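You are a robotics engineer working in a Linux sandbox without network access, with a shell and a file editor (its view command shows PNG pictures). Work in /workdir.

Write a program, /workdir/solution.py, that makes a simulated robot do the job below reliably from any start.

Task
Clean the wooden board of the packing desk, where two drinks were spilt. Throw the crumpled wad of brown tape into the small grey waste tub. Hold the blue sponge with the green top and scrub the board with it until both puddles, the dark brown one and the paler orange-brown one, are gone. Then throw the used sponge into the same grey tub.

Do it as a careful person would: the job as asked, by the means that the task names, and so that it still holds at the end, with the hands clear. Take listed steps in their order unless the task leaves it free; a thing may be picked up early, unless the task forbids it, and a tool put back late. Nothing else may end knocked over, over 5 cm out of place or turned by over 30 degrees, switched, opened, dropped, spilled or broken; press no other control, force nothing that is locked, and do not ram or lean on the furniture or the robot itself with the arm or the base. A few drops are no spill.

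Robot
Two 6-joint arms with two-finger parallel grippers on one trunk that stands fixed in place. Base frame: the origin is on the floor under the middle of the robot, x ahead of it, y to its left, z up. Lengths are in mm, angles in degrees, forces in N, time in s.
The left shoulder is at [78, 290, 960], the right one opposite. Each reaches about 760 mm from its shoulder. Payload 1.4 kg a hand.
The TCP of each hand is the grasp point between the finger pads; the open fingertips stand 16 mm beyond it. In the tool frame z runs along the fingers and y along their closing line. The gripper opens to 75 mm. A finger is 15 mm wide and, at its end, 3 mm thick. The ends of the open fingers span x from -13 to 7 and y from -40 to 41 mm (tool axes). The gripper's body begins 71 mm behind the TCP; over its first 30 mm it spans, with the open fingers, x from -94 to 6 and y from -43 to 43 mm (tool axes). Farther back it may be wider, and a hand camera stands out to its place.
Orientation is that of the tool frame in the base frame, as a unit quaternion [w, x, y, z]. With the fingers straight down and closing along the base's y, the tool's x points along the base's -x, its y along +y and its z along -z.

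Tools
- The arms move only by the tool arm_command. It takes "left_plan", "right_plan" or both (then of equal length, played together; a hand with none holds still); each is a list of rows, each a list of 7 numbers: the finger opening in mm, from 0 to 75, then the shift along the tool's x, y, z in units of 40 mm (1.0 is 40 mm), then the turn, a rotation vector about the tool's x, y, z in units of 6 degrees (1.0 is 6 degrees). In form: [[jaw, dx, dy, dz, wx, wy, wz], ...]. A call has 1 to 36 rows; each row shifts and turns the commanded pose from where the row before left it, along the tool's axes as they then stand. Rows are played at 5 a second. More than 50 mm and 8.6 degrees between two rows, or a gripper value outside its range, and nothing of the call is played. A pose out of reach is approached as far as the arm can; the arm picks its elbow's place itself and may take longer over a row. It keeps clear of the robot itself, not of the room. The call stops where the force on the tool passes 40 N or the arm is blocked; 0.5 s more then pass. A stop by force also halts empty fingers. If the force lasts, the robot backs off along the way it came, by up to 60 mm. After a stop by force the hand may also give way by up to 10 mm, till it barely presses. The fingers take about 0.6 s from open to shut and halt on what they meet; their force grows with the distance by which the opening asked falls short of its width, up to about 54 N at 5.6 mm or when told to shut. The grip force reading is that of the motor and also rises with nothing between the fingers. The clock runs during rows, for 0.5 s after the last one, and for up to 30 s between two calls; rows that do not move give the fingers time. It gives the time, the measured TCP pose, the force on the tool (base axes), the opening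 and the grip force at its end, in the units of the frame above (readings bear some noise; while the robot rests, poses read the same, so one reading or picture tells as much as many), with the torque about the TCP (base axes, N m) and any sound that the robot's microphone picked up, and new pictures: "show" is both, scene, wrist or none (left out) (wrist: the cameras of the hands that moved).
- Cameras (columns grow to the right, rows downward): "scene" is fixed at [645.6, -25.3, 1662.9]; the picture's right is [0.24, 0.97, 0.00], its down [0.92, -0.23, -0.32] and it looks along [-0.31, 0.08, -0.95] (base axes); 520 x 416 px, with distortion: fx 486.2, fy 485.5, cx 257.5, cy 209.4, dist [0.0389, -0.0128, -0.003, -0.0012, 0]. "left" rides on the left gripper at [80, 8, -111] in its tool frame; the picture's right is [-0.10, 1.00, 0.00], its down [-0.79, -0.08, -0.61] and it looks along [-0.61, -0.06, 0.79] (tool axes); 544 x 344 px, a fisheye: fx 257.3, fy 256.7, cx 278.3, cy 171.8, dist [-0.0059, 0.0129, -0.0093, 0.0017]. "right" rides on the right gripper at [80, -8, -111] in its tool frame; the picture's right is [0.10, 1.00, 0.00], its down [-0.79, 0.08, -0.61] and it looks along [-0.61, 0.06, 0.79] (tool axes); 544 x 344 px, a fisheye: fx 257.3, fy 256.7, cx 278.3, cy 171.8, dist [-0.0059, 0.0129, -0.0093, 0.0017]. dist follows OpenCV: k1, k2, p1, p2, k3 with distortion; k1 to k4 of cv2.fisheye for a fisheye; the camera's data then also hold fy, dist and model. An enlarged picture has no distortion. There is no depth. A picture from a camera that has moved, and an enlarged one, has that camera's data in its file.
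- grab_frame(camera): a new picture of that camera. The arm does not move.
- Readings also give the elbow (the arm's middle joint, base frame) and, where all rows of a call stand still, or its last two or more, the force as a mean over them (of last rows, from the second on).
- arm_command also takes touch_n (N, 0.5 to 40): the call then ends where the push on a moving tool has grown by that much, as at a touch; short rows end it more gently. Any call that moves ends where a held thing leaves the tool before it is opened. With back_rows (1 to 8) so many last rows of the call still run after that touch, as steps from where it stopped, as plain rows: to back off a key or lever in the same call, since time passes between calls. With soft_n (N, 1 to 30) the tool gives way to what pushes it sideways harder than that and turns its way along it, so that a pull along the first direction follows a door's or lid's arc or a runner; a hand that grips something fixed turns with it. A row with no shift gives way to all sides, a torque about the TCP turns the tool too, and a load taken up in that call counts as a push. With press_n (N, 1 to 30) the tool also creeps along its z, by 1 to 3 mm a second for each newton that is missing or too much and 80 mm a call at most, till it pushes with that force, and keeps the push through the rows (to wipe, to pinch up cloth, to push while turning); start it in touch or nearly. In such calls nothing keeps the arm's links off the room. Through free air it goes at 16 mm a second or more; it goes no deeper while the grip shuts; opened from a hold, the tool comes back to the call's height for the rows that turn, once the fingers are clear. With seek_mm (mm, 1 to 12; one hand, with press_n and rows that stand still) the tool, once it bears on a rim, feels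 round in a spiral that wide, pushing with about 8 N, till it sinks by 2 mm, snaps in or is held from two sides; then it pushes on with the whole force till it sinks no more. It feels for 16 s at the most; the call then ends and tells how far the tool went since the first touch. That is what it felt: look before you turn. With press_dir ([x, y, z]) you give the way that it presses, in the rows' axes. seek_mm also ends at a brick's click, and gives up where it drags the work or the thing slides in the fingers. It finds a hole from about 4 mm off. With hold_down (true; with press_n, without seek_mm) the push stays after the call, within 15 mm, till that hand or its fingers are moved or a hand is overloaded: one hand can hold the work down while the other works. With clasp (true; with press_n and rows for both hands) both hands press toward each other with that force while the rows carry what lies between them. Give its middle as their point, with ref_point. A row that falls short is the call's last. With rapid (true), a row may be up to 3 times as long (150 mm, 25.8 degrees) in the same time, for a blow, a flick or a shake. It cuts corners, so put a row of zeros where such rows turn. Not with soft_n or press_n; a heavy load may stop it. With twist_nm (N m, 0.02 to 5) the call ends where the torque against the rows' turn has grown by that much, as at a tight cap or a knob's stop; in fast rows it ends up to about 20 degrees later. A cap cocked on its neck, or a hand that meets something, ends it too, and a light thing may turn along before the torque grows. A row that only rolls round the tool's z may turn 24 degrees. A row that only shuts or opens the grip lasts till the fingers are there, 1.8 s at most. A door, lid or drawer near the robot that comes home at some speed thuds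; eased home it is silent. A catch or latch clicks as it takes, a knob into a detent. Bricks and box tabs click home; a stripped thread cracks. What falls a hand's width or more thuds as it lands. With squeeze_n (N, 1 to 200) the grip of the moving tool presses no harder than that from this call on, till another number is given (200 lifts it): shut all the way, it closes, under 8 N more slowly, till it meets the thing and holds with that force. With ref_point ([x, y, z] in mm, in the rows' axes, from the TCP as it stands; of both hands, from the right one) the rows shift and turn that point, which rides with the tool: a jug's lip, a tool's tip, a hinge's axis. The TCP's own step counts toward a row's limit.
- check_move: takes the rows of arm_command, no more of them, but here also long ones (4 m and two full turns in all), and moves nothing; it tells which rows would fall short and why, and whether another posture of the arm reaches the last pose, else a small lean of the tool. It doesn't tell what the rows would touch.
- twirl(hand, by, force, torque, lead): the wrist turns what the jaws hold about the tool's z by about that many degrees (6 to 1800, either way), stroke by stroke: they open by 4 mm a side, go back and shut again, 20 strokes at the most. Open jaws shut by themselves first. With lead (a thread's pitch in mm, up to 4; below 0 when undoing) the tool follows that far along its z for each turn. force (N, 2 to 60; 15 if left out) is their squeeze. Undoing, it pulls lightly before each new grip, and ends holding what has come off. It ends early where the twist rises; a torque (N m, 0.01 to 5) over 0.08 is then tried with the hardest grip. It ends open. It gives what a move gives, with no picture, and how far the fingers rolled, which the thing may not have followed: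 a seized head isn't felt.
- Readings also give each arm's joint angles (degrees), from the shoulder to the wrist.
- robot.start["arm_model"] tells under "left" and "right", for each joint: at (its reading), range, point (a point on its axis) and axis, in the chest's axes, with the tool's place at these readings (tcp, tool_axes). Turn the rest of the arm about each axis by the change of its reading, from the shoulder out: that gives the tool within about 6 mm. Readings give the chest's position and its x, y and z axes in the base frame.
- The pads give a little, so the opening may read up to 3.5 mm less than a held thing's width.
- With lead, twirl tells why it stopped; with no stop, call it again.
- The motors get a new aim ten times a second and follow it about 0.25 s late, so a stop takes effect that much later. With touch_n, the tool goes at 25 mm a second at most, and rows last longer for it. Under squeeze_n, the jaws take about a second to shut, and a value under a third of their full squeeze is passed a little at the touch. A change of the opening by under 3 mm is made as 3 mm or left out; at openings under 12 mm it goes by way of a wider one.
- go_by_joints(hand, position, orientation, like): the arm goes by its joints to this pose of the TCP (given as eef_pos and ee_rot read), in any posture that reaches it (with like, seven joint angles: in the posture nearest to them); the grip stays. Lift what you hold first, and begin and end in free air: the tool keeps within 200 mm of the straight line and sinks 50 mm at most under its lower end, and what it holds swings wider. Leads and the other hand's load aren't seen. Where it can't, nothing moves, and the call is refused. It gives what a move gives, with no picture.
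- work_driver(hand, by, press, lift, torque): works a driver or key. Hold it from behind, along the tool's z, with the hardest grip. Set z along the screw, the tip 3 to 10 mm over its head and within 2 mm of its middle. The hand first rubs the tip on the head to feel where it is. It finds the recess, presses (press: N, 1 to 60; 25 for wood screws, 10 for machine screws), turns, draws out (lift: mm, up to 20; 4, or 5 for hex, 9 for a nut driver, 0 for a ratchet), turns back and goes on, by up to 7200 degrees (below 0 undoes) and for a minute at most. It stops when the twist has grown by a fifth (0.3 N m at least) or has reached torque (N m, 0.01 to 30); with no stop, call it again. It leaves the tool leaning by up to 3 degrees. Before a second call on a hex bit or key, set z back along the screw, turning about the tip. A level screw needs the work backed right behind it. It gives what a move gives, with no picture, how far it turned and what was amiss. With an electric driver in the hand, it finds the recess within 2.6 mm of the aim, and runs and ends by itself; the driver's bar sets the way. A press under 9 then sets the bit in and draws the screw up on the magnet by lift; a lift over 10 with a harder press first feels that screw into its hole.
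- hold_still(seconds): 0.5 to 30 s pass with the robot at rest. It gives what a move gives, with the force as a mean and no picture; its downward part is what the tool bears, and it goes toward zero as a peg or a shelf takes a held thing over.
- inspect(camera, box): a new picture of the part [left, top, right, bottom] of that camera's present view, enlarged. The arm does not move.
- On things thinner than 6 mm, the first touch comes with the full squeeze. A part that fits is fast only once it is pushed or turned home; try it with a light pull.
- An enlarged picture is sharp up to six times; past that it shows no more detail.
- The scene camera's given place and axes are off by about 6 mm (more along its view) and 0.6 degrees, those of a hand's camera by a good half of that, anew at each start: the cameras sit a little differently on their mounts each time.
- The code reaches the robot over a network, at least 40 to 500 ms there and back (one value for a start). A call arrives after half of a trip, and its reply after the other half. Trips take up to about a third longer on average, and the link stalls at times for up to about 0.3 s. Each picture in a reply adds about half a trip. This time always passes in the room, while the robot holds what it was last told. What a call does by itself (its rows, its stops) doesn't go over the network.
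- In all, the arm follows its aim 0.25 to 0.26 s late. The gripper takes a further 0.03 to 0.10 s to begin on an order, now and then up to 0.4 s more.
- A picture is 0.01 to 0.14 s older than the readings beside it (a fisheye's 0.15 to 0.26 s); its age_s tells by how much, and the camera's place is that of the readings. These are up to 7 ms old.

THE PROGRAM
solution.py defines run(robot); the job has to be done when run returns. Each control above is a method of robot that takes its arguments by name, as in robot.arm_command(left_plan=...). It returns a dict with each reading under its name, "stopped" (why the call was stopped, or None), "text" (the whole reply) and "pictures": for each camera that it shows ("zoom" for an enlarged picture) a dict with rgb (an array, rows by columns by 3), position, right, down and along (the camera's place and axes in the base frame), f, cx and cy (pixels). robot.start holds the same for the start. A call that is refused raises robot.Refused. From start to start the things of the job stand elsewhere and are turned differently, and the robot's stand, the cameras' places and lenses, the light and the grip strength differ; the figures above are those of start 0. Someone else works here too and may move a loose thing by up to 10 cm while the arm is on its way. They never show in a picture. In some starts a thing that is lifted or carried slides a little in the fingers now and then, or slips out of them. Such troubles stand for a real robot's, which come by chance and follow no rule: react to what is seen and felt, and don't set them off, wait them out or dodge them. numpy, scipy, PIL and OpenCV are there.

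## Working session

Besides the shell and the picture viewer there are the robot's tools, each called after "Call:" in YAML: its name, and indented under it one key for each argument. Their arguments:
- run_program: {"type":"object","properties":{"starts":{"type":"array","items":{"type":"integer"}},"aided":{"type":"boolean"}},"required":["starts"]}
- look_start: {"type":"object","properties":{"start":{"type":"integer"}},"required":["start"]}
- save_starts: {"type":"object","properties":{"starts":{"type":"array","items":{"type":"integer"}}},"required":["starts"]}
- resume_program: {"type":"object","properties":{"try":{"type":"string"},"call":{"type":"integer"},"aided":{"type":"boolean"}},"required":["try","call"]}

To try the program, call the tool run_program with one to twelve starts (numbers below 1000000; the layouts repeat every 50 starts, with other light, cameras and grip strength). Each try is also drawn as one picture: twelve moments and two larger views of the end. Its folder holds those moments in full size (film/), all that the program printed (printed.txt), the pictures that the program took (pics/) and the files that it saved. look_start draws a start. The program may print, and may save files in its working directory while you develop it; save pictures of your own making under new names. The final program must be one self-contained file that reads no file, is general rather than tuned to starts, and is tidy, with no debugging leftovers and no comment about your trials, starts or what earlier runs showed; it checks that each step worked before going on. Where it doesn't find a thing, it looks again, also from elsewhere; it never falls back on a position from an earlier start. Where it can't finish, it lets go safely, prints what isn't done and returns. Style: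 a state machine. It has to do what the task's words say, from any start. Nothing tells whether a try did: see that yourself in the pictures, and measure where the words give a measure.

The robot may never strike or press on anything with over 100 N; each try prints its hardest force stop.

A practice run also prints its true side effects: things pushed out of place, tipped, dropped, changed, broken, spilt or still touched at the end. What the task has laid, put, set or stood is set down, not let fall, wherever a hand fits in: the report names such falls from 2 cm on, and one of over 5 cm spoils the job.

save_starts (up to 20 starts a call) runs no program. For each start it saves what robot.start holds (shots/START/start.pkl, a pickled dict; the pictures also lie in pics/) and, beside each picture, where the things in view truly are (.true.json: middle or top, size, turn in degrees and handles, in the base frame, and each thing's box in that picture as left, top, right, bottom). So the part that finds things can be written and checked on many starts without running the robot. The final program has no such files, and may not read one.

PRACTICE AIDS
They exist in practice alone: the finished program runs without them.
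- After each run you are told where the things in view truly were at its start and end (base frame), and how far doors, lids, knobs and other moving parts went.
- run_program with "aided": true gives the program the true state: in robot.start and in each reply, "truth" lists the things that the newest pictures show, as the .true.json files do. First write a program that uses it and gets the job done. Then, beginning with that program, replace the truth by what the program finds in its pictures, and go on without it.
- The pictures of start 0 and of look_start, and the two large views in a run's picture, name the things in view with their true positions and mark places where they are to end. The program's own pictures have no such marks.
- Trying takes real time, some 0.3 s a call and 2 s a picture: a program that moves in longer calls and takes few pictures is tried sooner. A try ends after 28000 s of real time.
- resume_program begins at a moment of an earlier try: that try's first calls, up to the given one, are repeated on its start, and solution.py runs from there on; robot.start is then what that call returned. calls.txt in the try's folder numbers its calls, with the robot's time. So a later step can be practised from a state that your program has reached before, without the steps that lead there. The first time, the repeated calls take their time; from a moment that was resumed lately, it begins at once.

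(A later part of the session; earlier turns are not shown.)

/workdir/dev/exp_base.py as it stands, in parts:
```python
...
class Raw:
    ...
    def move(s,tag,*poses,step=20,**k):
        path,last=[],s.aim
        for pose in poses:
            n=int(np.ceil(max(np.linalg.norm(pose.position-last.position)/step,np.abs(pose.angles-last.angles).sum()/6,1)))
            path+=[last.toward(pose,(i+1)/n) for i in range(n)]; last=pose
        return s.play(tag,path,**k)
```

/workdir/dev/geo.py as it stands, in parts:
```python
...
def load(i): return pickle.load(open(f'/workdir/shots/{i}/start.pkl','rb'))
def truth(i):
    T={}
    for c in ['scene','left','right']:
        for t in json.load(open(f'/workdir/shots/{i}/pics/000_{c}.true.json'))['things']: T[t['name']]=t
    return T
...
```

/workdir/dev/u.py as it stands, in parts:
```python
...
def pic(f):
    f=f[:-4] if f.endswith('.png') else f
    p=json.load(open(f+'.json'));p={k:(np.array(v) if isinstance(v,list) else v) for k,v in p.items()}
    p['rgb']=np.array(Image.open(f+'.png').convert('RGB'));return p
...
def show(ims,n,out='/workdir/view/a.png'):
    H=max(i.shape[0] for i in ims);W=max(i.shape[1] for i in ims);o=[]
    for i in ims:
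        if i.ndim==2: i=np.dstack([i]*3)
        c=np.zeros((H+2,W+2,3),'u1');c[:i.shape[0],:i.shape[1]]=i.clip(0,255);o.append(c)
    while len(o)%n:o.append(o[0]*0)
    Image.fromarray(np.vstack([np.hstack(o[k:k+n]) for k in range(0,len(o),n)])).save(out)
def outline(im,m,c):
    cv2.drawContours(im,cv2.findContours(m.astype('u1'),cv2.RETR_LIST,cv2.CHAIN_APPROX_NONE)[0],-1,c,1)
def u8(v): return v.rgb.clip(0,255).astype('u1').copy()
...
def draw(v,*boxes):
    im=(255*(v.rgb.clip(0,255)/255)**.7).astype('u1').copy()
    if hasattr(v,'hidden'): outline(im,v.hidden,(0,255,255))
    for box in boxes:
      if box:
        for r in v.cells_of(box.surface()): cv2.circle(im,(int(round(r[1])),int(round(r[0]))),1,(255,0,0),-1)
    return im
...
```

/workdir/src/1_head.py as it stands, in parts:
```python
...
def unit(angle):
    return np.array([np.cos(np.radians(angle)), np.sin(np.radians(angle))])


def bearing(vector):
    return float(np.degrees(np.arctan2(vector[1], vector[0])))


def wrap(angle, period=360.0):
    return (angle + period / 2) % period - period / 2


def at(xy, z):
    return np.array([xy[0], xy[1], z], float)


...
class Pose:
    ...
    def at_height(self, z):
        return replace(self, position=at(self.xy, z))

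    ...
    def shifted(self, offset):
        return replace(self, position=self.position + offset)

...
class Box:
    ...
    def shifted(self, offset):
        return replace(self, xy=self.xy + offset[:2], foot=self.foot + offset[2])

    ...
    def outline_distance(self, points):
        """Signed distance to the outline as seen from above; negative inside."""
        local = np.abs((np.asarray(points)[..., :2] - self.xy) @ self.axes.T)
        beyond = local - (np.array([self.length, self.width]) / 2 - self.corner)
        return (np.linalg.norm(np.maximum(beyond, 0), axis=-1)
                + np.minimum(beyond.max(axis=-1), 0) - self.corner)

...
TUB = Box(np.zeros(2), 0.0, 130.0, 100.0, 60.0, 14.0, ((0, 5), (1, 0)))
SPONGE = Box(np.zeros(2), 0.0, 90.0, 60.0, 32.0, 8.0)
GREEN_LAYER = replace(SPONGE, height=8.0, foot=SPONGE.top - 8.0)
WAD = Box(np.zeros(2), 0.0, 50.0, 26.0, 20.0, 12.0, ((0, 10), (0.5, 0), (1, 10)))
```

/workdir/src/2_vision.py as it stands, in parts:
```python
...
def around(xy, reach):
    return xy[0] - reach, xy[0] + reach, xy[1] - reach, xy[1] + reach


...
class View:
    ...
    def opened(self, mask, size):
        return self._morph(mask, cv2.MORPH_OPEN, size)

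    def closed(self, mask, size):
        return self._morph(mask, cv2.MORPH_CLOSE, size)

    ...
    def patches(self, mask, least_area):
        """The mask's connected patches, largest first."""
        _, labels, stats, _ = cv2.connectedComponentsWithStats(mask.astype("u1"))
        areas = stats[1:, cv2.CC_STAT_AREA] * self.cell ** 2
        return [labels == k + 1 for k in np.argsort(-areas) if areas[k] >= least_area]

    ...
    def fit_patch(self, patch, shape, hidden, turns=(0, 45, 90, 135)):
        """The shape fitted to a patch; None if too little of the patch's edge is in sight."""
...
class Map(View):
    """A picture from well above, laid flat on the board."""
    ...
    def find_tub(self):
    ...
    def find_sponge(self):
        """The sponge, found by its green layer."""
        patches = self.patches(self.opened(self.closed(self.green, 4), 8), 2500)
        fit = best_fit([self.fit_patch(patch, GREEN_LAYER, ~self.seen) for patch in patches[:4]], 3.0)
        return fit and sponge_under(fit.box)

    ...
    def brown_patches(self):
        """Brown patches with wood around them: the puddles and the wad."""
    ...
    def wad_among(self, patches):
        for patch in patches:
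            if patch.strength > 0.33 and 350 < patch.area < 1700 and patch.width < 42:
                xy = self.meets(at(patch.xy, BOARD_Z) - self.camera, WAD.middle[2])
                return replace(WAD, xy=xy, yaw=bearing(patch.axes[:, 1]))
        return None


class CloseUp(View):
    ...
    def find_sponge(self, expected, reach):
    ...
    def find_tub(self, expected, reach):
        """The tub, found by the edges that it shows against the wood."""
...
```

View /workdir/view/a.png

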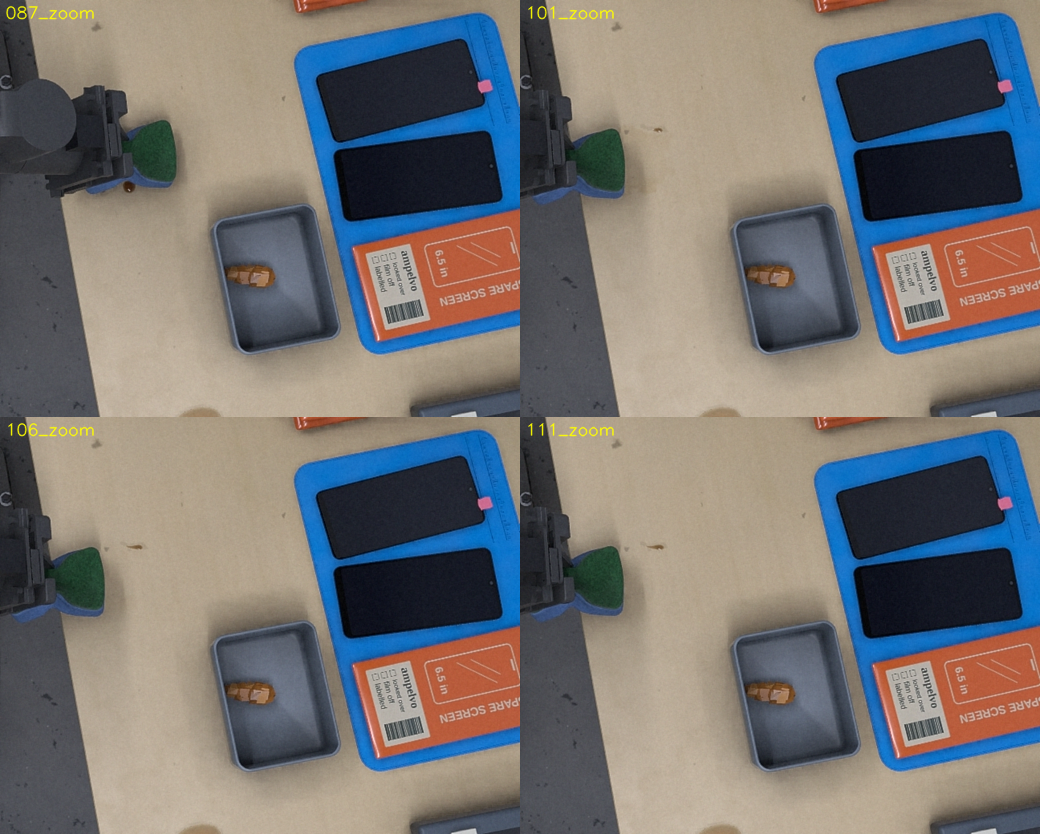

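```bash
cd /workdir && cat > dev/t9.py <<'EOF'
exec(open('/workdir/dev/u.py').read())
R='/workdir/runs/014_start4/pics/'
area=around((461,50),100)
ims=[]
v0=Map(pic(R+'005_zoom'),area,0.5)
pud=v0.opened(v0.brown>0.15,3)
for f in ['005_zoom','087_zoom','101_zoom','106_zoom','111_zoom']:
    v=Map(pic(R+f),area,0.5); im=u8(v); 
    if f!='005_zoom': outline(im,pud,(255,255,0))
    ims.append(im)
ims.append(pic(R+'113_right')['rgb'][:,70:470])
show(ims,3)
EOF
python3 dev/t9.py
```

```text
Traceback (most recent call last):
  File "/workdir/dev/t9.py", line 5, in <module>
    v0=Map(pic(R+'005_zoom'),area,0.5)
           ~~~^^^^^^^^^^^^^^
  File "<string>", line 7, in pic
FileNotFoundError: [Errno 2] No such file or directory: '/workdir/runs/014_start4/pics/005_zoom.json'
```

View /workdir/view/a.png

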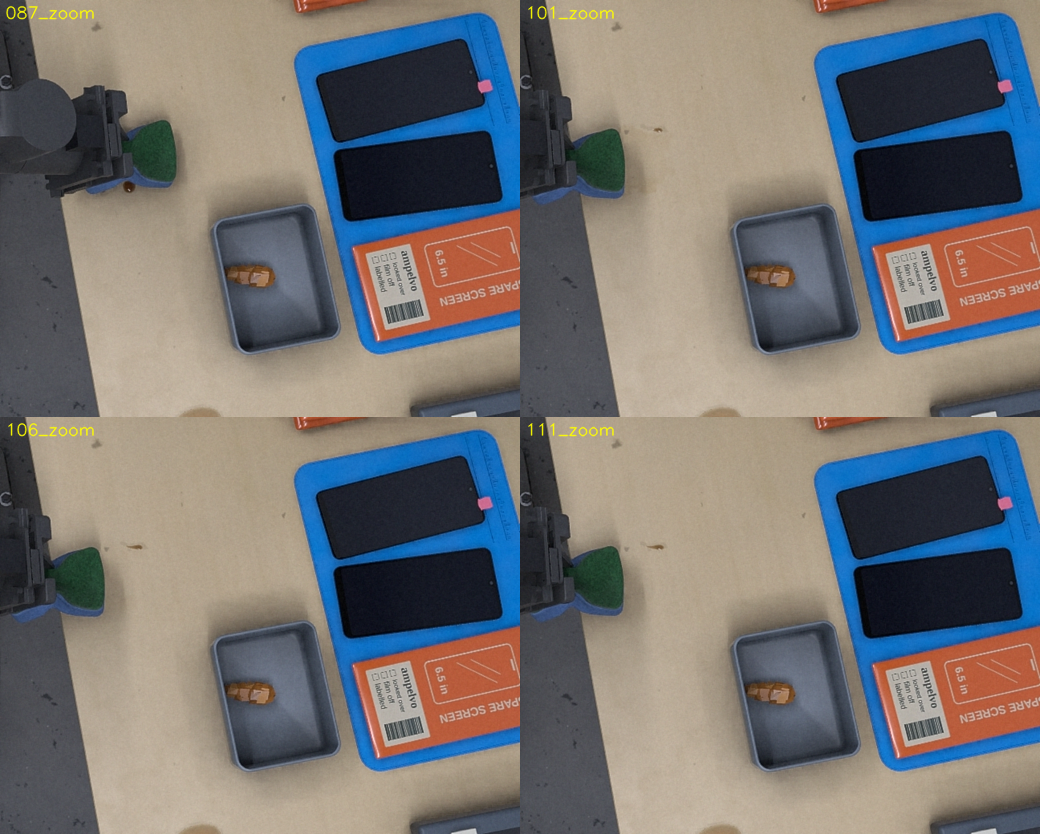

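```bash
cd /workdir && sed -i "s#pic(R+'005_zoom')#pic(R+'../../012_start4/pics/005_zoom')#; s#for f in \['005_zoom'#for f in ['../../012_start4/pics/005_zoom'#; s#if f!='005_zoom'#if '005' not in f#" dev/t9.py && python3 dev/t9.py && echo ok
```

```text
ok
```

View /workdir/view/a.png

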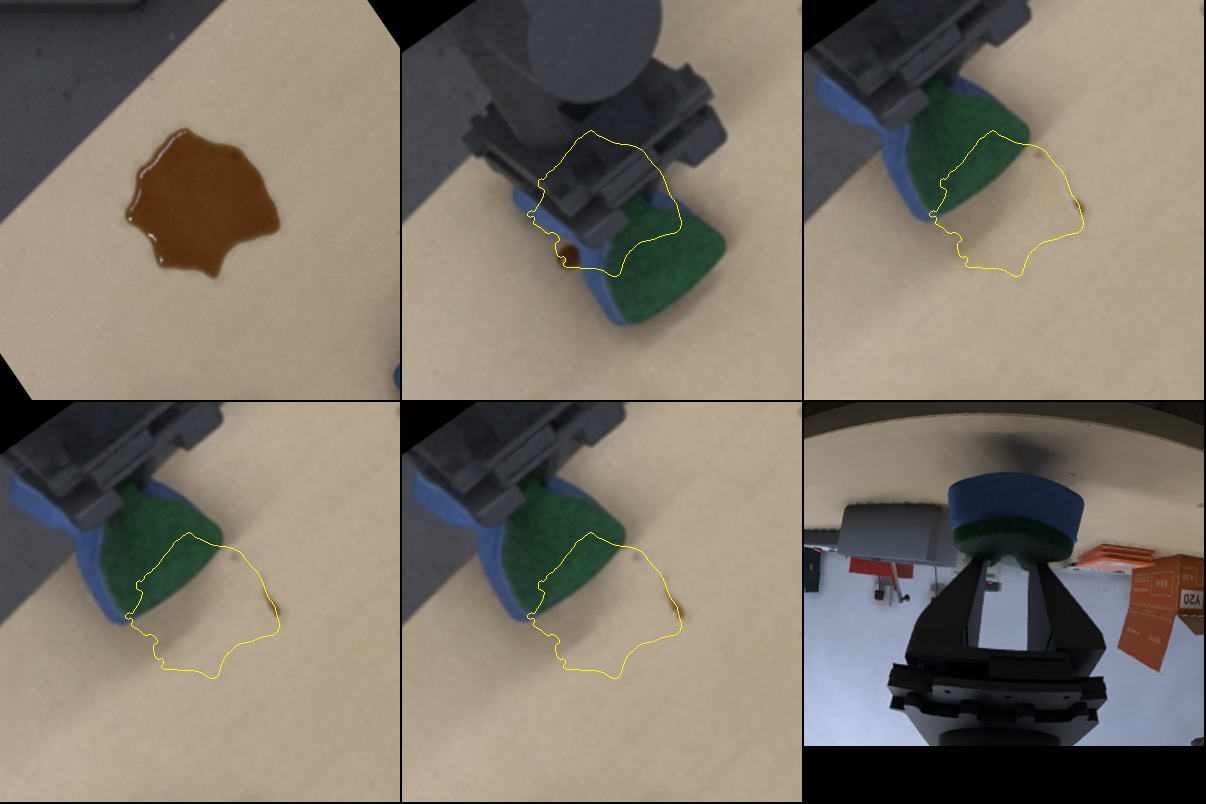

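```bash
cd /workdir && cat > dev/exp2.py <<'EOF'
def run(robot):
    a=Raw(robot)
    def zoom(): robot.inspect(camera='scene',box=[225,150,335,260])
    top=a.aim
    f=at(unit(top.heading),0); s=at(unit(top.heading+90),0)
    def away():
        a.move('up',a.aim.at_height(810),a.aim.at_height(810).shifted(-110*f)); zoom()
    def T(r): print([t for t in r.get('truth') or [] if t['name']=='sponge'])
    p=replace(top,tilt=42.5).shifted(-45*f)
    a.move('over',p); r=a.move('down',p.at_height(745),step=8,show='both'); T(r)
    zoom(); away()
    p=replace(top,tilt=42.5).shifted(-5*f)
    a.move('over',p); r=a.move('down',p.at_height(745),step=8,show='both'); T(r)
    zoom(); away()
    p=replace(top,tilt=42.5).shifted(-5*f+25*s)
    a.move('over',p); r=a.move('down',p.at_height(755),step=8,show='both'); T(r)
    zoom(); away()
EOF
cat src/1_head.py dev/exp_base.py dev/exp2.py > solution.py
```

```text
(no output)
```

Call:
resume_program:
  try: "runs/012_start4"
  call: 55
  aided: true

```text
start 4: the program ran to its end; ended at 132 s after 15 calls; force stops 0; side effects: sponge is still touched; picture: runs/015_start4/film.png
truly, at the start (base frame, mm): tape wad middle [581.0, -93.0, 760.0], turned -143.0 degrees; desk waste tub middle [658.0, 36.0, 780.0], turned 45.0 degrees; sponge middle [535.0, 200.0, 766.0]; near dust flap of the y-series carton middle [383.0, 419.0, 867.0], turned to 142.0 degrees (shut 0.0, open 150.0); y-series carton tuck flap middle [507.0, 452.0, 957.0], turned to 18.0 degrees (shut 4.0, open 90.0); y-series carton lid middle [508.0, 451.0, 904.0], turned to 100.0 degrees (shut 0.0, open 175.0)
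truly, at the end (base frame, mm): tape wad middle [639.0, 29.0, 764.0], turned -154.0 degrees; desk waste tub middle [658.0, 36.0, 780.0], turned 45.0 degrees; sponge middle [360.0, -5.0, 801.0]; near dust flap of the y-series carton middle [383.0, 419.0, 867.0], turned to 142.0 degrees (shut 0.0, open 150.0); y-series carton tuck flap middle [507.0, 452.0, 957.0], turned to 18.0 degrees (shut 4.0, open 90.0); y-series carton lid middle [508.0, 451.0, 904.0], turned to 100.0 degrees (shut 0.0, open 175.0); tuck-top y-series carton middle [466.0, 495.0, 801.0], turned -47.0 degrees; ink pad middle [318.0, 559.0, 756.0], turned -45.0 degrees; far dust flap of the y-series carton middle [548.0, 573.0, 867.0], turned to 142.0 degrees (shut 0.0, open 150.0); rubber stamp middle [382.0, 622.0, 789.0], turned -45.0 degrees; lot k pouch middle [563.0, 385.0, 772.0]; lot k pouch middle [562.0, 384.0, 763.0]; lot k pouch middle [561.0, 382.0, 754.0]; filmed phone screen middle [665.0, 276.0, 754.0], turned -41.0 degrees; protective film middle [667.0, 278.0, 756.0], its own corners [[587.0, 239.0, 756.0], [639.0, 194.0, 756.0], [742.0, 313.0, 756.0], [690.0, 358.0, 756.0]], 100% lying open; bare phone screen middle [726.0, 210.0, 754.0], turned -48.0 degrees
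truly, parts that move: near dust flap of the y-series carton turns from 0 (shut) to 150 (open) degrees: 142 at the start, 142 to 142 on the way, 142 at the end; y-series carton tuck flap turns from 4 (shut) to 90 (open) degrees: 18 at the start, 18 to 18 on the way, 18 at the end; y-series carton lid turns from 0 (shut) to 175 (open) degrees: 100 at the start, 100 to 100 on the way, 100 at the end; far dust flap of the y-series carton turns from 0 (shut) to 150 (open) degrees: 142 at the start, 142 to 142 on the way, 142 at the end
over aim [424.5   6.9 798.6] d [2.5 1.  1.9] da [-0.4  0.9  0.2] z 800.5 F [6.0, 5.9, -3.1] [-0.07, 0.01, 0.0] w 26.8 
down aim [424.5   6.9 745. ] d [10.8 10.  25.6] da [-0.2  4.   0.1] z 770.6 F [-3.1, -1.5, 7.7] [-0.04, 0.02, 0.03] w 27.0 
[{'name': 'sponge', 'centre': [439.0, 29.0, 767.0], 'corners': [[451.0, 80.0, 754.0], [387.0, 28.0, 757.0], [428.0, -22.0, 758.0], [491.0, 31.0, 754.0]], 'top_z': 785.0}]
up aim [340.6 -64.3 810. ] d [1.9 0.7 1.1] da [-0.1  0.5  0. ] z 811.1 F [4.9, 2.5, -2.1] [-0.07, 0.08, 0.05] w 26.8 
over aim [455.   32.8 798.6] d [ 0.3  2.6 10. ] da [-0.2  1.5  0.1] z 808.6 F [-6.0, -4.5, 1.8] [0.01, -0.05, -0.02] w 26.8 
down aim [455.   32.8 745. ] d [ 9.4  8.9 26.9] da [-0.4  3.9  0.1] z 771.9 F [-3.1, -1.8, 6.7] [-0.07, 0.04, 0.0] w 27.0 
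[{'name': 'sponge', 'centre': [467.0, 55.0, 767.0], 'corners': [[479.0, 106.0, 755.0], [415.0, 54.0, 758.0], [457.0, 4.0, 758.0], [520.0, 57.0, 754.0]], 'top_z': 785.0}]
up aim [371.1 -38.4 810. ] d [ 0.8 -0.6  1.7] da [-0.3  0.4 -0. ] z 811.7 F [3.9, 3.6, -3.3] [-0.07, 0.1, 0.02] w 26.8 
over aim [438.8  51.8 798.6] d [-0.8 -0.7 10.7] da [-0.1  1.5 -0.1] z 809.3 F [-6.1, -5.6, 1.5] [0.07, -0.05, 0.01] w 26.8 
down aim [438.8  51.8 755. ] d [ 5.9  5.6 20.6] da [-0.2  2.7  0. ] z 775.6 F [1.2, 0.1, 3.8] [-0.1, 0.08, 0.03] w 27.0 
[{'name': 'sponge', 'centre': [449.0, 70.0, 768.0], 'corners': [[461.0, 121.0, 756.0], [397.0, 70.0, 758.0], [439.0, 19.0, 759.0], [502.0, 71.0, 755.0]], 'top_z': 787.0}]
up aim [354.9 -19.3 810. ] d [-0.1  0.3  0.4] da [-0.1  0.3 -0.1] z 810.4 F [4.1, 2.7, -1.9] [-0.05, 0.03, 0.09] w 26.8
```

```bash
cd /workdir && cat > dev/t9.py <<'EOF'
exec(open('/workdir/dev/u.py').read())
R=sorted(glob.glob('/workdir/runs/*'))[-1]+'/pics/'
area=around((461,50),85)
ims=[]
v0=Map(pic('/workdir/runs/012_start4/pics/005_zoom'),area,0.5)
pud=v0.opened(v0.brown>0.15,3)
for f in sorted(glob.glob(R+'*zoom.png'))[-int(sys.argv[1]):]:
    v=Map(pic(f),area,0.5); im=u8(v); outline(im,pud,(255,255,0))
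    ims.append(im)
show(ims[::2]+ims[1::2],len(ims)//2)
EOF
python3 dev/t9.py 6
```

```text
(no output)
```

View /workdir/view/a.png

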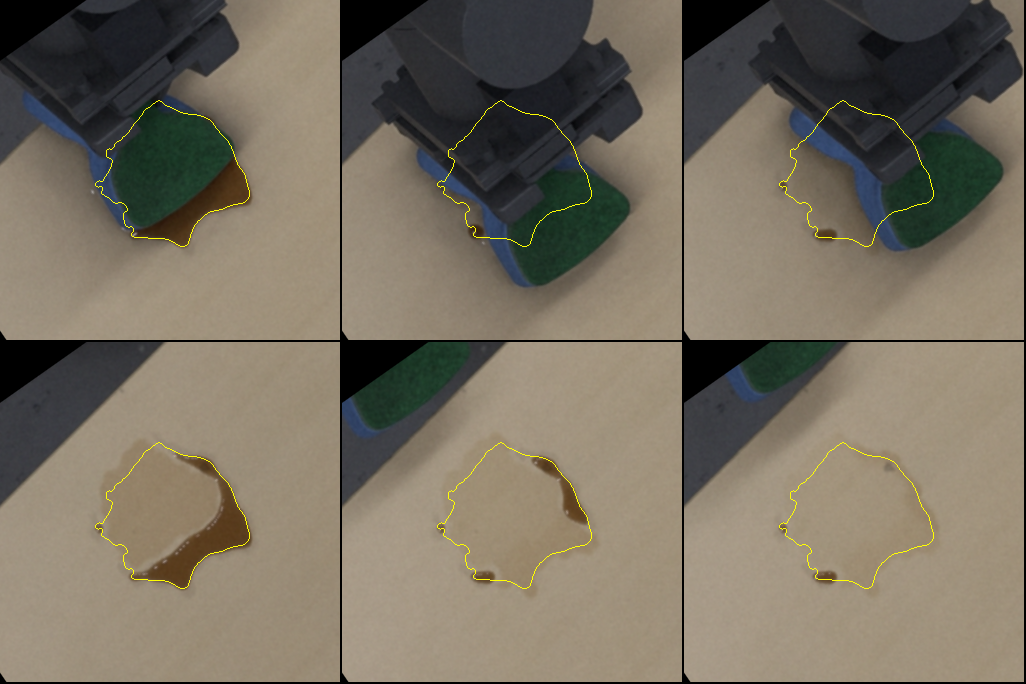

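```bash
cd /workdir && cat dev/geo.py | head -40; cat dev/t1.py; cat dev/t3.py; nproc
```

```text
import numpy as np, cv2, pickle, json
def load(i): return pickle.load(open(f'/workdir/shots/{i}/start.pkl','rb'))
def truth(i):
    T={}
    for c in ['scene','left','right']:
        for t in json.load(open(f'/workdir/shots/{i}/pics/000_{c}.true.json'))['things']: T[t['name']]=t
    return T
def project(p,P):
    d=np.asarray(P,float)-p['position']
    x,y,z=d@np.asarray(p['right']),d@np.asarray(p['down']),d@np.asarray(p['along'])
    k=p.get('dist')
    if p.get('model')=='fisheye':
        r=np.hypot(x,y)+1e-9; t=np.arctan2(r,z); t2=t*t
        s=t*(1+t2*(k[0]+t2*(k[1]+t2*(k[2]+t2*k[3]))))/r
        u,v=x*s,y*s
    else:
        z=np.maximum(z,1e-6);u,v=x/z,y/z
        if k is not None:
            r2=u*u+v*v; s=1+r2*(k[0]+r2*(k[1]+r2*k[4]))
            u,v=u*s+2*k[2]*u*v+k[3]*(r2+2*u*u),v*s+k[2]*(r2+2*v*v)+2*k[3]*u*v
    return p['cx']+p['f']*u,p['cy']+p.get('fy',p['f'])*v
def top(p,z=750,x0=200,x1=850,y0=-350,y1=400,res=1.5):
    X,Y=np.meshgrid(np.arange(x1,x0,-res),np.arange(y1,y0,-res),indexing='ij')
    u,v=project(p,np.dstack([X,Y,np.full(X.shape,z)]))
    return cv2.remap(p['rgb'],u.astype('f4'),v.astype('f4'),cv2.INTER_CUBIC)
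import sys,time
from geo import load,truth
exec(open('../src/1_head.py').read()+open('../src/2_vision.py').read())
np.set_printoptions(precision=0,suppress=True)
for i in range(40):
    t0=time.time()
    s=load(i);T=truth(i);v=View(s['pictures']['scene'])
    tub=v.find_tub();m1=v.misfit;sp=v.find_sponge();m2=v.misfit
    o=f'{i} '
    if tub: o+=f"tub {tub.xy-T['desk waste tub']['centre'][:2]} {wrap(tub.yaw-T['desk waste tub']['yaw']-90,180):.0f}"
    o+=f' ({m1:.1f})'
    if sp: o+=f" sp {sp.xy-T['sponge']['centre'][:2]}"
    o+=f' ({m2:.1f})'
    for b,st in v.brown_patches():
        d=v.raised(b.xy,760)-T['tape wad']['centre'][:2]
        o+=f" | {'W'+str(d) if np.linalg.norm(d)<30 else 'r%d'%np.linalg.norm(b.xy-[60,-300])} {b.length:.0f}x{b.width:.0f} {st:.2f}"
    print(o,f'{time.time()-t0:.1f}s')
import sys,time
from geo import load,truth
exec(''.join(open('../src/'+f).read() for f in ['1_head.py','2_vision.py','3_arm.py','4_plan.py']))
np.set_printoptions(precision=0,suppress=True)
class Rb: pass
def tb(i):
    T=truth(i);c=np.array(T['sponge']['corners']);e=max(c[1]-c[0],c[2]-c[1],key=lambda e:np.linalg.norm(e[:2]))
    return (replace(WAD,xy=np.array(T['tape wad']['centre'][:2]),yaw=T['tape wad']['yaw']),
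     replace(TUB,xy=np.array(T['desk waste tub']['centre'][:2]),yaw=T['desk waste tub']['yaw']+90),
     replace(SPONGE,xy=np.array(T['sponge']['centre'][:2]),yaw=bearing(e)))
if __name__=='__main__':
  for i in range(40):
    t0=time.time()
    r=Rb();r.start=load(i);A={s:Arm(r,s) for s in ('left','right')}
    wad,tub,sp=tb(i)
    o=f'{i} '
    for s in A:
        g=plan_wad_grip(A[s],wad,[tub,sp])
        o+=f'{s[0]}:'+(f'{g[0]:.0f} {g[1].angles} sk{wrap(g[1].heading-wad.yaw,180):.0f} o{g[2]:.0f} cr{crowding(g[1],g[2],[tub]):.0f} ' if g else '- ')
    g=A['left'].model.cheapest([(c,with_reserve(A['left'],p)) for c,p in sponge_grips(A['left'],sp,[tub],(12,18,25,32,40),(0,-6,6,-12,12))])
    o+=f'| L {g[0].angles} cr{crowding(g[0],75,[tub]):.0f}' if g else '| L none'
    grip=with_tips_at(Pose(at(sp.xy,0),sp.yaw,38),75,7);ld=load_points(sp,grip)
    d=plan_drop(A['right'],tub,ld,38)
    op=replace(tub,length=122,width=92)
    o+=f' | drop r{A["right"].distance(tub.xy):.0f} {d.angles} z{d.z:.0f} m{-op.outline_distance(d.carry(ld)).max():.0f}' if d else ' nodrop'
    print(o,f'{time.time()-t0:.1f}s')
2
```

```bash
cd /workdir/dev && cat > t1.py <<'EOF'
from geo import load,truth
exec(open('/workdir/dev/u.py').read())
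np.set_printoptions(precision=0,suppress=True)
class Rb: pass
def tb(i):
    T=truth(i);c=np.array(T['sponge']['corners']);e=max(c[1]-c[0],c[2]-c[1],key=lambda e:np.linalg.norm(e[:2]))
    return (replace(WAD,xy=np.array(T['tape wad']['centre'][:2]),yaw=T['tape wad']['yaw']),
     replace(TUB,xy=np.array(T['desk waste tub']['centre'][:2]),yaw=T['desk waste tub']['yaw']+90),
     replace(SPONGE,xy=np.array(T['sponge']['centre'][:2]),yaw=bearing(e)))
def d(a,b): return f'{a.xy-b.xy} {wrap(a.yaw-b.yaw,180):.0f}' if a else 'NONE'
if __name__=='__main__':
  for i in range(40):
    t0=time.time()
    v=Map(load(i)['pictures']['scene']);wad,tub,sp=tb(i)
    ps=v.brown_patches(); w=v.wad_among(ps)
    o=f'{i} tub {d(v.find_tub(),tub)} sp {d(v.find_sponge(),sp)} wad {d(w,wad)}'
    for p in ps:
        r=np.linalg.norm(p.points-[60,-300],axis=1)
        if p.area>1700 or np.linalg.norm(p.xy-wad.xy)>35: o+=f' | r{r.mean():.0f}/{r.max():.0f} a{p.area:.0f} s{p.strength:.2f} t{tub.outline_distance(p.points).min():.0f}'
    print(o)
EOF
python3 t1.py
```

```text
0 tub [-11.   9.] -0 sp [-10.   9.] 0 wad [-11.   8.] -3 | r486/523 a3611 s0.78 t80 | r570/597 a2682 s0.26 t39
1 tub [-6.  7.] -0 sp [-5.  3.] 0 wad [-3.  5.] -0 | r436/471 a3539 s0.86 t91 | r533/560 a2583 s0.26 t36
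2 tub [-2.  2.] 1 sp [-1. -0.] 4 wad [-1. -1.] -1 | r488/526 a3717 s0.88 t83 | r558/584 a2434 s0.22 t63
3 tub [-8. -8.] 0 sp [-10.  -9.] 1 wad [-10. -10.] -0 | r478/516 a3514 s0.81 t92 | r546/575 a3398 s0.31 t79 | r776/786 a281 s0.78 t367
4 tub [-3. -4.] -0 sp [-3. -4.] -1 wad [ 1. -2.] -0 | r533/568 a3841 s0.91 t84 | r647/674 a2822 s0.29 t65
5 tub [-7.  6.] -0 sp [-4.  6.] 1 wad [-7.  8.] 0 | r436/473 a3791 s0.86 t116 | r534/560 a2570 s0.27 t35
6 tub [-12.   6.] -0 sp NONE wad [-15.   6.] -1 | r480/517 a3899 s0.94 t128 | r596/622 a2637 s0.26 t58
7 tub [10. -6.] -0 sp NONE wad [14. -6.] -1 | r492/530 a3485 s0.76 t71 | r567/593 a2491 s0.23 t65
8 tub [-2.  5.] -1 sp [-6.  3.] 3 wad [-1.  0.] 1 | r535/571 a3298 s0.72 t88 | r624/651 a2603 s0.26 t64
9 tub [-6. -6.] -0 sp [-9. -8.] 1 wad [-2. -7.] 2 | r530/560 a3269 s0.86 t55 | r644/669 a2565 s0.25 t90
10 tub [1. 9.] -0 sp [2. 9.] 4 wad [3. 9.] 2 | r496/536 a3994 s0.82 t77 | r564/592 a2990 s0.32 t40
11 tub [-11.  12.] 1 sp [-12.   9.] 1 wad [-8. 10.] 6 | r536/573 a3506 s0.71 t67 | r622/650 a3154 s0.27 t85
12 tub [ -6. -11.] 0 sp [ -5. -11.] -0 wad [-4. -9.] 2 | r473/510 a3874 s0.94 t125 | r573/604 a3370 s0.32 t55
13 tub [-13.   6.] 0 sp [-10.   7.] -0 wad [-12.   6.] -0 | r489/526 a3388 s0.72 t115 | r547/572 a2412 s0.23 t47
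14 tub [ 6. -4.] -1 sp [ 8. -6.] 3 wad [ 7. -7.] -0 | r486/523 a3798 s0.93 t112 | r588/619 a3485 s0.33 t50
15 tub [6. 3.] -1 sp [13.  6.] -1 wad [6. 6.] -3 | r444/481 a2914 s0.75 t58 | r546/569 a2120 s0.24 t100
16 tub [4. 5.] 0 sp NONE wad [2. 1.] 1 | r490/527 a3935 s0.87 t79 | r586/613 a2691 s0.26 t65
17 tub [-11.   4.] -0 sp [-13.   6.] -0 wad [-15.   3.] 3 | r484/523 a3629 s0.74 t132 | r549/577 a3287 s0.29 t54
18 tub [ -2. -11.] 1 sp [ -5. -15.] -0 wad [ -2. -17.] -2 | r422/459 a3859 s0.76 t69 | r533/560 a2642 s0.27 t61
19 tub [-5. 13.] 0 sp [-6. 16.] 1 wad [-8. 10.] 0 | r489/525 a3868 s0.86 t120 | r603/630 a2657 s0.22 t41
20 tub [-5.  9.] 1 sp [-4.  7.] 0 wad [-6.  9.] 1 | r487/523 a3715 s0.80 t88 | r603/629 a2657 s0.25 t53
21 tub [-17.  14.] 0 sp [-18.  14.] 0 wad [-17.  16.] 3 | r444/482 a3499 s0.70 t76 | r502/530 a3463 s0.33 t60
22 tub [-18.  12.] -0 sp [-18.  12.] 5 wad [-17.  10.] -0 | r481/518 a3712 s0.84 t104 | r566/593 a2527 s0.25 t51
23 tub [-4. 17.] 1 sp [-5. 19.] 0 wad [-2. 15.] 2 | r445/483 a3976 s0.93 t95 | r539/565 a2718 s0.27 t51
24 tub [14.  8.] 0 sp [16.  7.] 0 wad [15.  5.] -2 | r552/587 a3760 s0.86 t99 | r665/692 a2666 s0.25 t41
25 tub [ 1. -5.] -1 sp NONE wad [-2. -7.] 0 | r434/472 a3267 s0.69 t85 | r535/561 a2306 s0.24 t74
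26 tub [  9. -13.] -0 sp [  9. -13.] -0 wad [  7. -15.] 1 | r487/520 a3168 s0.73 t57 | r586/612 a2639 s0.26 t71
27 tub [-11.  -5.] 1 sp [-10.  -6.] 1 wad [-8. -8.] 2 | r473/510 a3843 s0.83 t94 | r571/596 a2585 s0.26 t67
28 tub [ 1. -1.] -2 sp [2. 1.] 2 wad [ 2. -4.] 0 | r482/520 a3987 s0.88 t103 | r581/607 a2704 s0.26 t57
29 tub [-6.  1.] -1 sp [2. 4.] -1 wad [-8.  5.] -3 | r535/573 a3836 s0.93 t107 | r621/644 a2239 s0.25 t44
30 tub [-12.   1.] 0 sp NONE wad [-15.   1.] 2 | r425/461 a4025 s0.80 t103 | r553/587 a3517 s0.31 t60
31 tub [-7. 14.] 1 sp [-8. 17.] 0 wad [-5. 17.] -3 | r540/576 a3744 s0.81 t93 | r647/672 a2432 s0.24 t49
32 tub [-4. -3.] -0 sp [-4. -7.] -1 wad [-4. -3.] 2 | r530/566 a3584 s0.74 t91 | r618/645 a2761 s0.28 t51
33 tub [-8. -0.] -0 sp [-7.  3.] -1 wad [-6. -1.] -1 | r427/466 a3357 s0.54 t95 | r529/560 a3308 s0.32 t65
34 tub [-4.  4.] 0 sp [-3.  3.] 1 wad [-4.  1.] 2 | r435/470 a3825 s0.89 t87 | r563/590 a2779 s0.28 t57
35 tub [-0. 10.] 0 sp [ 1. 10.] -0 wad [-4.  9.] -2 | r496/535 a3949 s0.93 t85 | r561/587 a2617 s0.25 t54
36 tub [6. 6.] -1 sp [5. 8.] -4 wad [5. 4.] 4 | r545/582 a3751 s0.73 t97 | r656/682 a2689 s0.26 t44
37 tub [ -1. -10.] 1 sp [-5. -8.] -2 wad [ -2. -10.] 2 | r478/514 a3848 s0.80 t63 | r604/636 a3348 s0.29 t79
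38 tub [-2. 10.] -0 sp [2. 9.] 1 wad [-3.  8.] 0 | r443/480 a3740 s0.85 t85 | r538/564 a2574 s0.22 t52
39 tub [-7. -5.] 1 sp [-3. -9.] -4 wad [-4. -7.] 1 | r429/466 a3640 s0.87 t112 | r533/564 a3283 s0.30 t50
```

```bash
cd /workdir/dev && cat > t9.py <<'EOF'
from t1 import *
ims=[]
for i in (6,7,16,25,30,15):
    wad,tub,sp=tb(i)
    v=Map(load(i)['pictures']['scene'],around(sp.xy,120),0.8)
    im=draw(v); outline(im,v.green,(255,0,0)); ims.append(im)
    v=Map(load(i)['pictures']['scene'])
    ps=v.patches(v.opened(v.closed(v.green, 4), 8), 500)
    print(i,[int(p.sum()*2.25) for p in ps],fs([v.fit_patch(p,GREEN_LAYER,~v.seen) for p in ps]))
show(ims,3)
EOF
python3 t9.py
```

```text
6 [5780] [[441. 221.] y50.8 f774.0 m3.05 l0.0]
7 [4218] [[419. 214.] y-43.1 f774.0 m4.16 l0.0]
16 [6642] [[467. 168.] y-82.6 f774.0 m3.03 l0.0]
25 [4698] [[373. 147.] y-46.6 f774.0 m3.55 l0.0]
30 [6889] [[366. 155.] y-40.8 f774.0 m3.36 l0.0]
15 [5780] [[383. 168.] y-27.6 f774.0 m2.29 l0.0]
```

View /workdir/view/a.png

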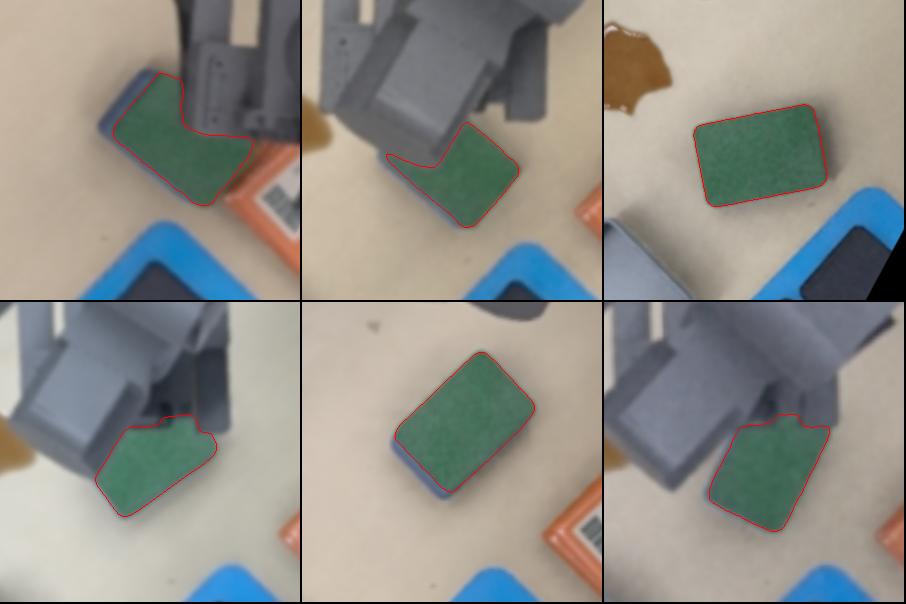

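```bash
cd /workdir/dev && cat > t9.py <<'EOF'
from t1 import *
print(truth(0)['desk waste tub'],truth(0)['tape wad'],truth(0)['sponge'])
for i in range(40):
    T=truth(i);c=np.array(T['sponge']['corners'])
    print(i,sorted([round(np.linalg.norm(c[1]-c[0])),round(np.linalg.norm(c[2]-c[1]))]),T['sponge']['top_z'],T['sponge']['centre'][2],'tub',T['desk waste tub'].get('size'),'wad',T['tape wad'].get('size'),end=' || ' if i%2==0 else '\n')
EOF
python3 t9.py
```

```text
{'name': 'desk waste tub', 'centre': [542.0, -17.0, 780.0], 'size': [100.0, 130.0, 60.0], 'yaw': -50.0, 'tilt': 0, 'foot_top_z': [750.0, 810.0], 'box': [292, 152, 339, 233]} {'name': 'tape wad', 'centre': [454.0, -75.0, 760.0], 'size': [50.0, 26.0, 20.0], 'yaw': 140.0, 'tilt': 2, 'foot_top_z': [749.0, 771.0], 'box': [294, 137, 317, 160]} {'name': 'sponge', 'centre': [402.0, 207.0, 766.0], 'corners': [[454.0, 221.0, 753.0], [369.0, 250.0, 753.0], [350.0, 193.0, 767.0], [435.0, 165.0, 779.0]], 'top_z': 782.0, 'box': [426, 101, 483, 163]}
0 [62, 90] 782.0 766.0 tub [100.0, 130.0, 60.0] wad [50.0, 26.0, 20.0] || 1 [60, 93] 782.0 766.0 tub [100.0, 130.0, 60.0] wad [50.0, 26.0, 20.0]
2 [61, 91] 782.0 766.0 tub [100.0, 130.0, 60.0] wad [50.0, 26.0, 20.0] || 3 [60, 90] 782.0 766.0 tub [100.0, 130.0, 60.0] wad [50.0, 26.0, 20.0]
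4 [61, 90] 782.0 766.0 tub [100.0, 130.0, 60.0] wad [50.0, 26.0, 20.0] || 5 [60, 91] 782.0 766.0 tub [100.0, 130.0, 60.0] wad [50.0, 26.0, 20.0]
6 [65, 89] 782.0 766.0 tub [100.0, 130.0, 60.0] wad [50.0, 26.0, 20.0] || 7 [62, 89] 782.0 766.0 tub [100.0, 130.0, 60.0] wad [50.0, 26.0, 20.0]
8 [65, 93] 782.0 766.0 tub [100.0, 130.0, 60.0] wad [50.0, 26.0, 20.0] || 9 [60, 91] 782.0 766.0 tub [100.0, 130.0, 60.0] wad [50.0, 26.0, 20.0]
10 [62, 90] 782.0 766.0 tub [100.0, 130.0, 60.0] wad [50.0, 26.0, 20.0] || 11 [62, 91] 782.0 766.0 tub [100.0, 130.0, 60.0] wad [50.0, 26.0, 20.0]
12 [60, 89] 782.0 766.0 tub [100.0, 130.0, 60.0] wad [50.0, 26.0, 20.0] || 13 [60, 90] 782.0 766.0 tub [100.0, 130.0, 60.0] wad [50.0, 26.0, 20.0]
14 [62, 91] 782.0 766.0 tub [100.0, 130.0, 60.0] wad [50.0, 26.0, 20.0] || 15 [60, 90] 782.0 766.0 tub [100.0, 130.0, 60.0] wad [50.0, 26.0, 20.0]
16 [62, 90] 782.0 766.0 tub [100.0, 130.0, 60.0] wad [50.0, 26.0, 20.0] || 17 [61, 91] 782.0 766.0 tub [100.0, 130.0, 60.0] wad [50.0, 26.0, 20.0]
18 [62, 90] 782.0 766.0 tub [100.0, 130.0, 60.0] wad [50.0, 26.0, 20.0] || 19 [60, 90] 782.0 766.0 tub [100.0, 130.0, 60.0] wad [50.0, 26.0, 20.0]
20 [65, 90] 782.0 766.0 tub [100.0, 130.0, 60.0] wad [50.0, 26.0, 20.0] || 21 [60, 90] 782.0 766.0 tub [100.0, 130.0, 60.0] wad [50.0, 26.0, 20.0]
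22 [61, 91] 782.0 766.0 tub [100.0, 130.0, 60.0] wad [50.0, 26.0, 20.0] || 23 [59, 93] 782.0 766.0 tub [100.0, 130.0, 60.0] wad [50.0, 26.0, 20.0]
24 [60, 90] 782.0 766.0 tub [100.0, 130.0, 60.0] wad [50.0, 26.0, 20.0] || 25 [60, 90] 782.0 766.0 tub [100.0, 130.0, 60.0] wad [50.0, 26.0, 20.0]
26 [65, 89] 782.0 766.0 tub [100.0, 130.0, 60.0] wad [50.0, 26.0, 20.0] || 27 [62, 91] 782.0 766.0 tub [100.0, 130.0, 60.0] wad [50.0, 26.0, 20.0]
28 [65, 90] 782.0 766.0 tub [100.0, 130.0, 60.0] wad [50.0, 26.0, 20.0] || 29 [65, 90] 782.0 766.0 tub [100.0, 130.0, 60.0] wad [50.0, 26.0, 20.0]
30 [62, 91] 782.0 766.0 tub [100.0, 130.0, 60.0] wad [50.0, 26.0, 20.0] || 31 [59, 90] 782.0 766.0 tub [100.0, 130.0, 60.0] wad [50.0, 26.0, 20.0]
32 [62, 90] 782.0 766.0 tub [100.0, 130.0, 60.0] wad [50.0, 26.0, 20.0] || 33 [61, 91] 782.0 766.0 tub [100.0, 130.0, 60.0] wad [50.0, 26.0, 20.0]
34 [60, 90] 782.0 766.0 tub [100.0, 130.0, 60.0] wad [50.0, 26.0, 20.0] || 35 [62, 91] 782.0 766.0 tub [100.0, 130.0, 60.0] wad [50.0, 26.0, 20.0]
36 [61, 91] 782.0 766.0 tub [100.0, 130.0, 60.0] wad [50.0, 26.0, 20.0] || 37 [62, 90] 782.0 766.0 tub [100.0, 130.0, 60.0] wad [50.0, 26.0, 20.0]
38 [62, 89] 782.0 766.0 tub [100.0, 130.0, 60.0] wad [50.0, 26.0, 20.0] || 39 [60, 91] 782.0 766.0 tub [100.0, 130.0, 60.0] wad [50.0, 26.0, 20.0]
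```

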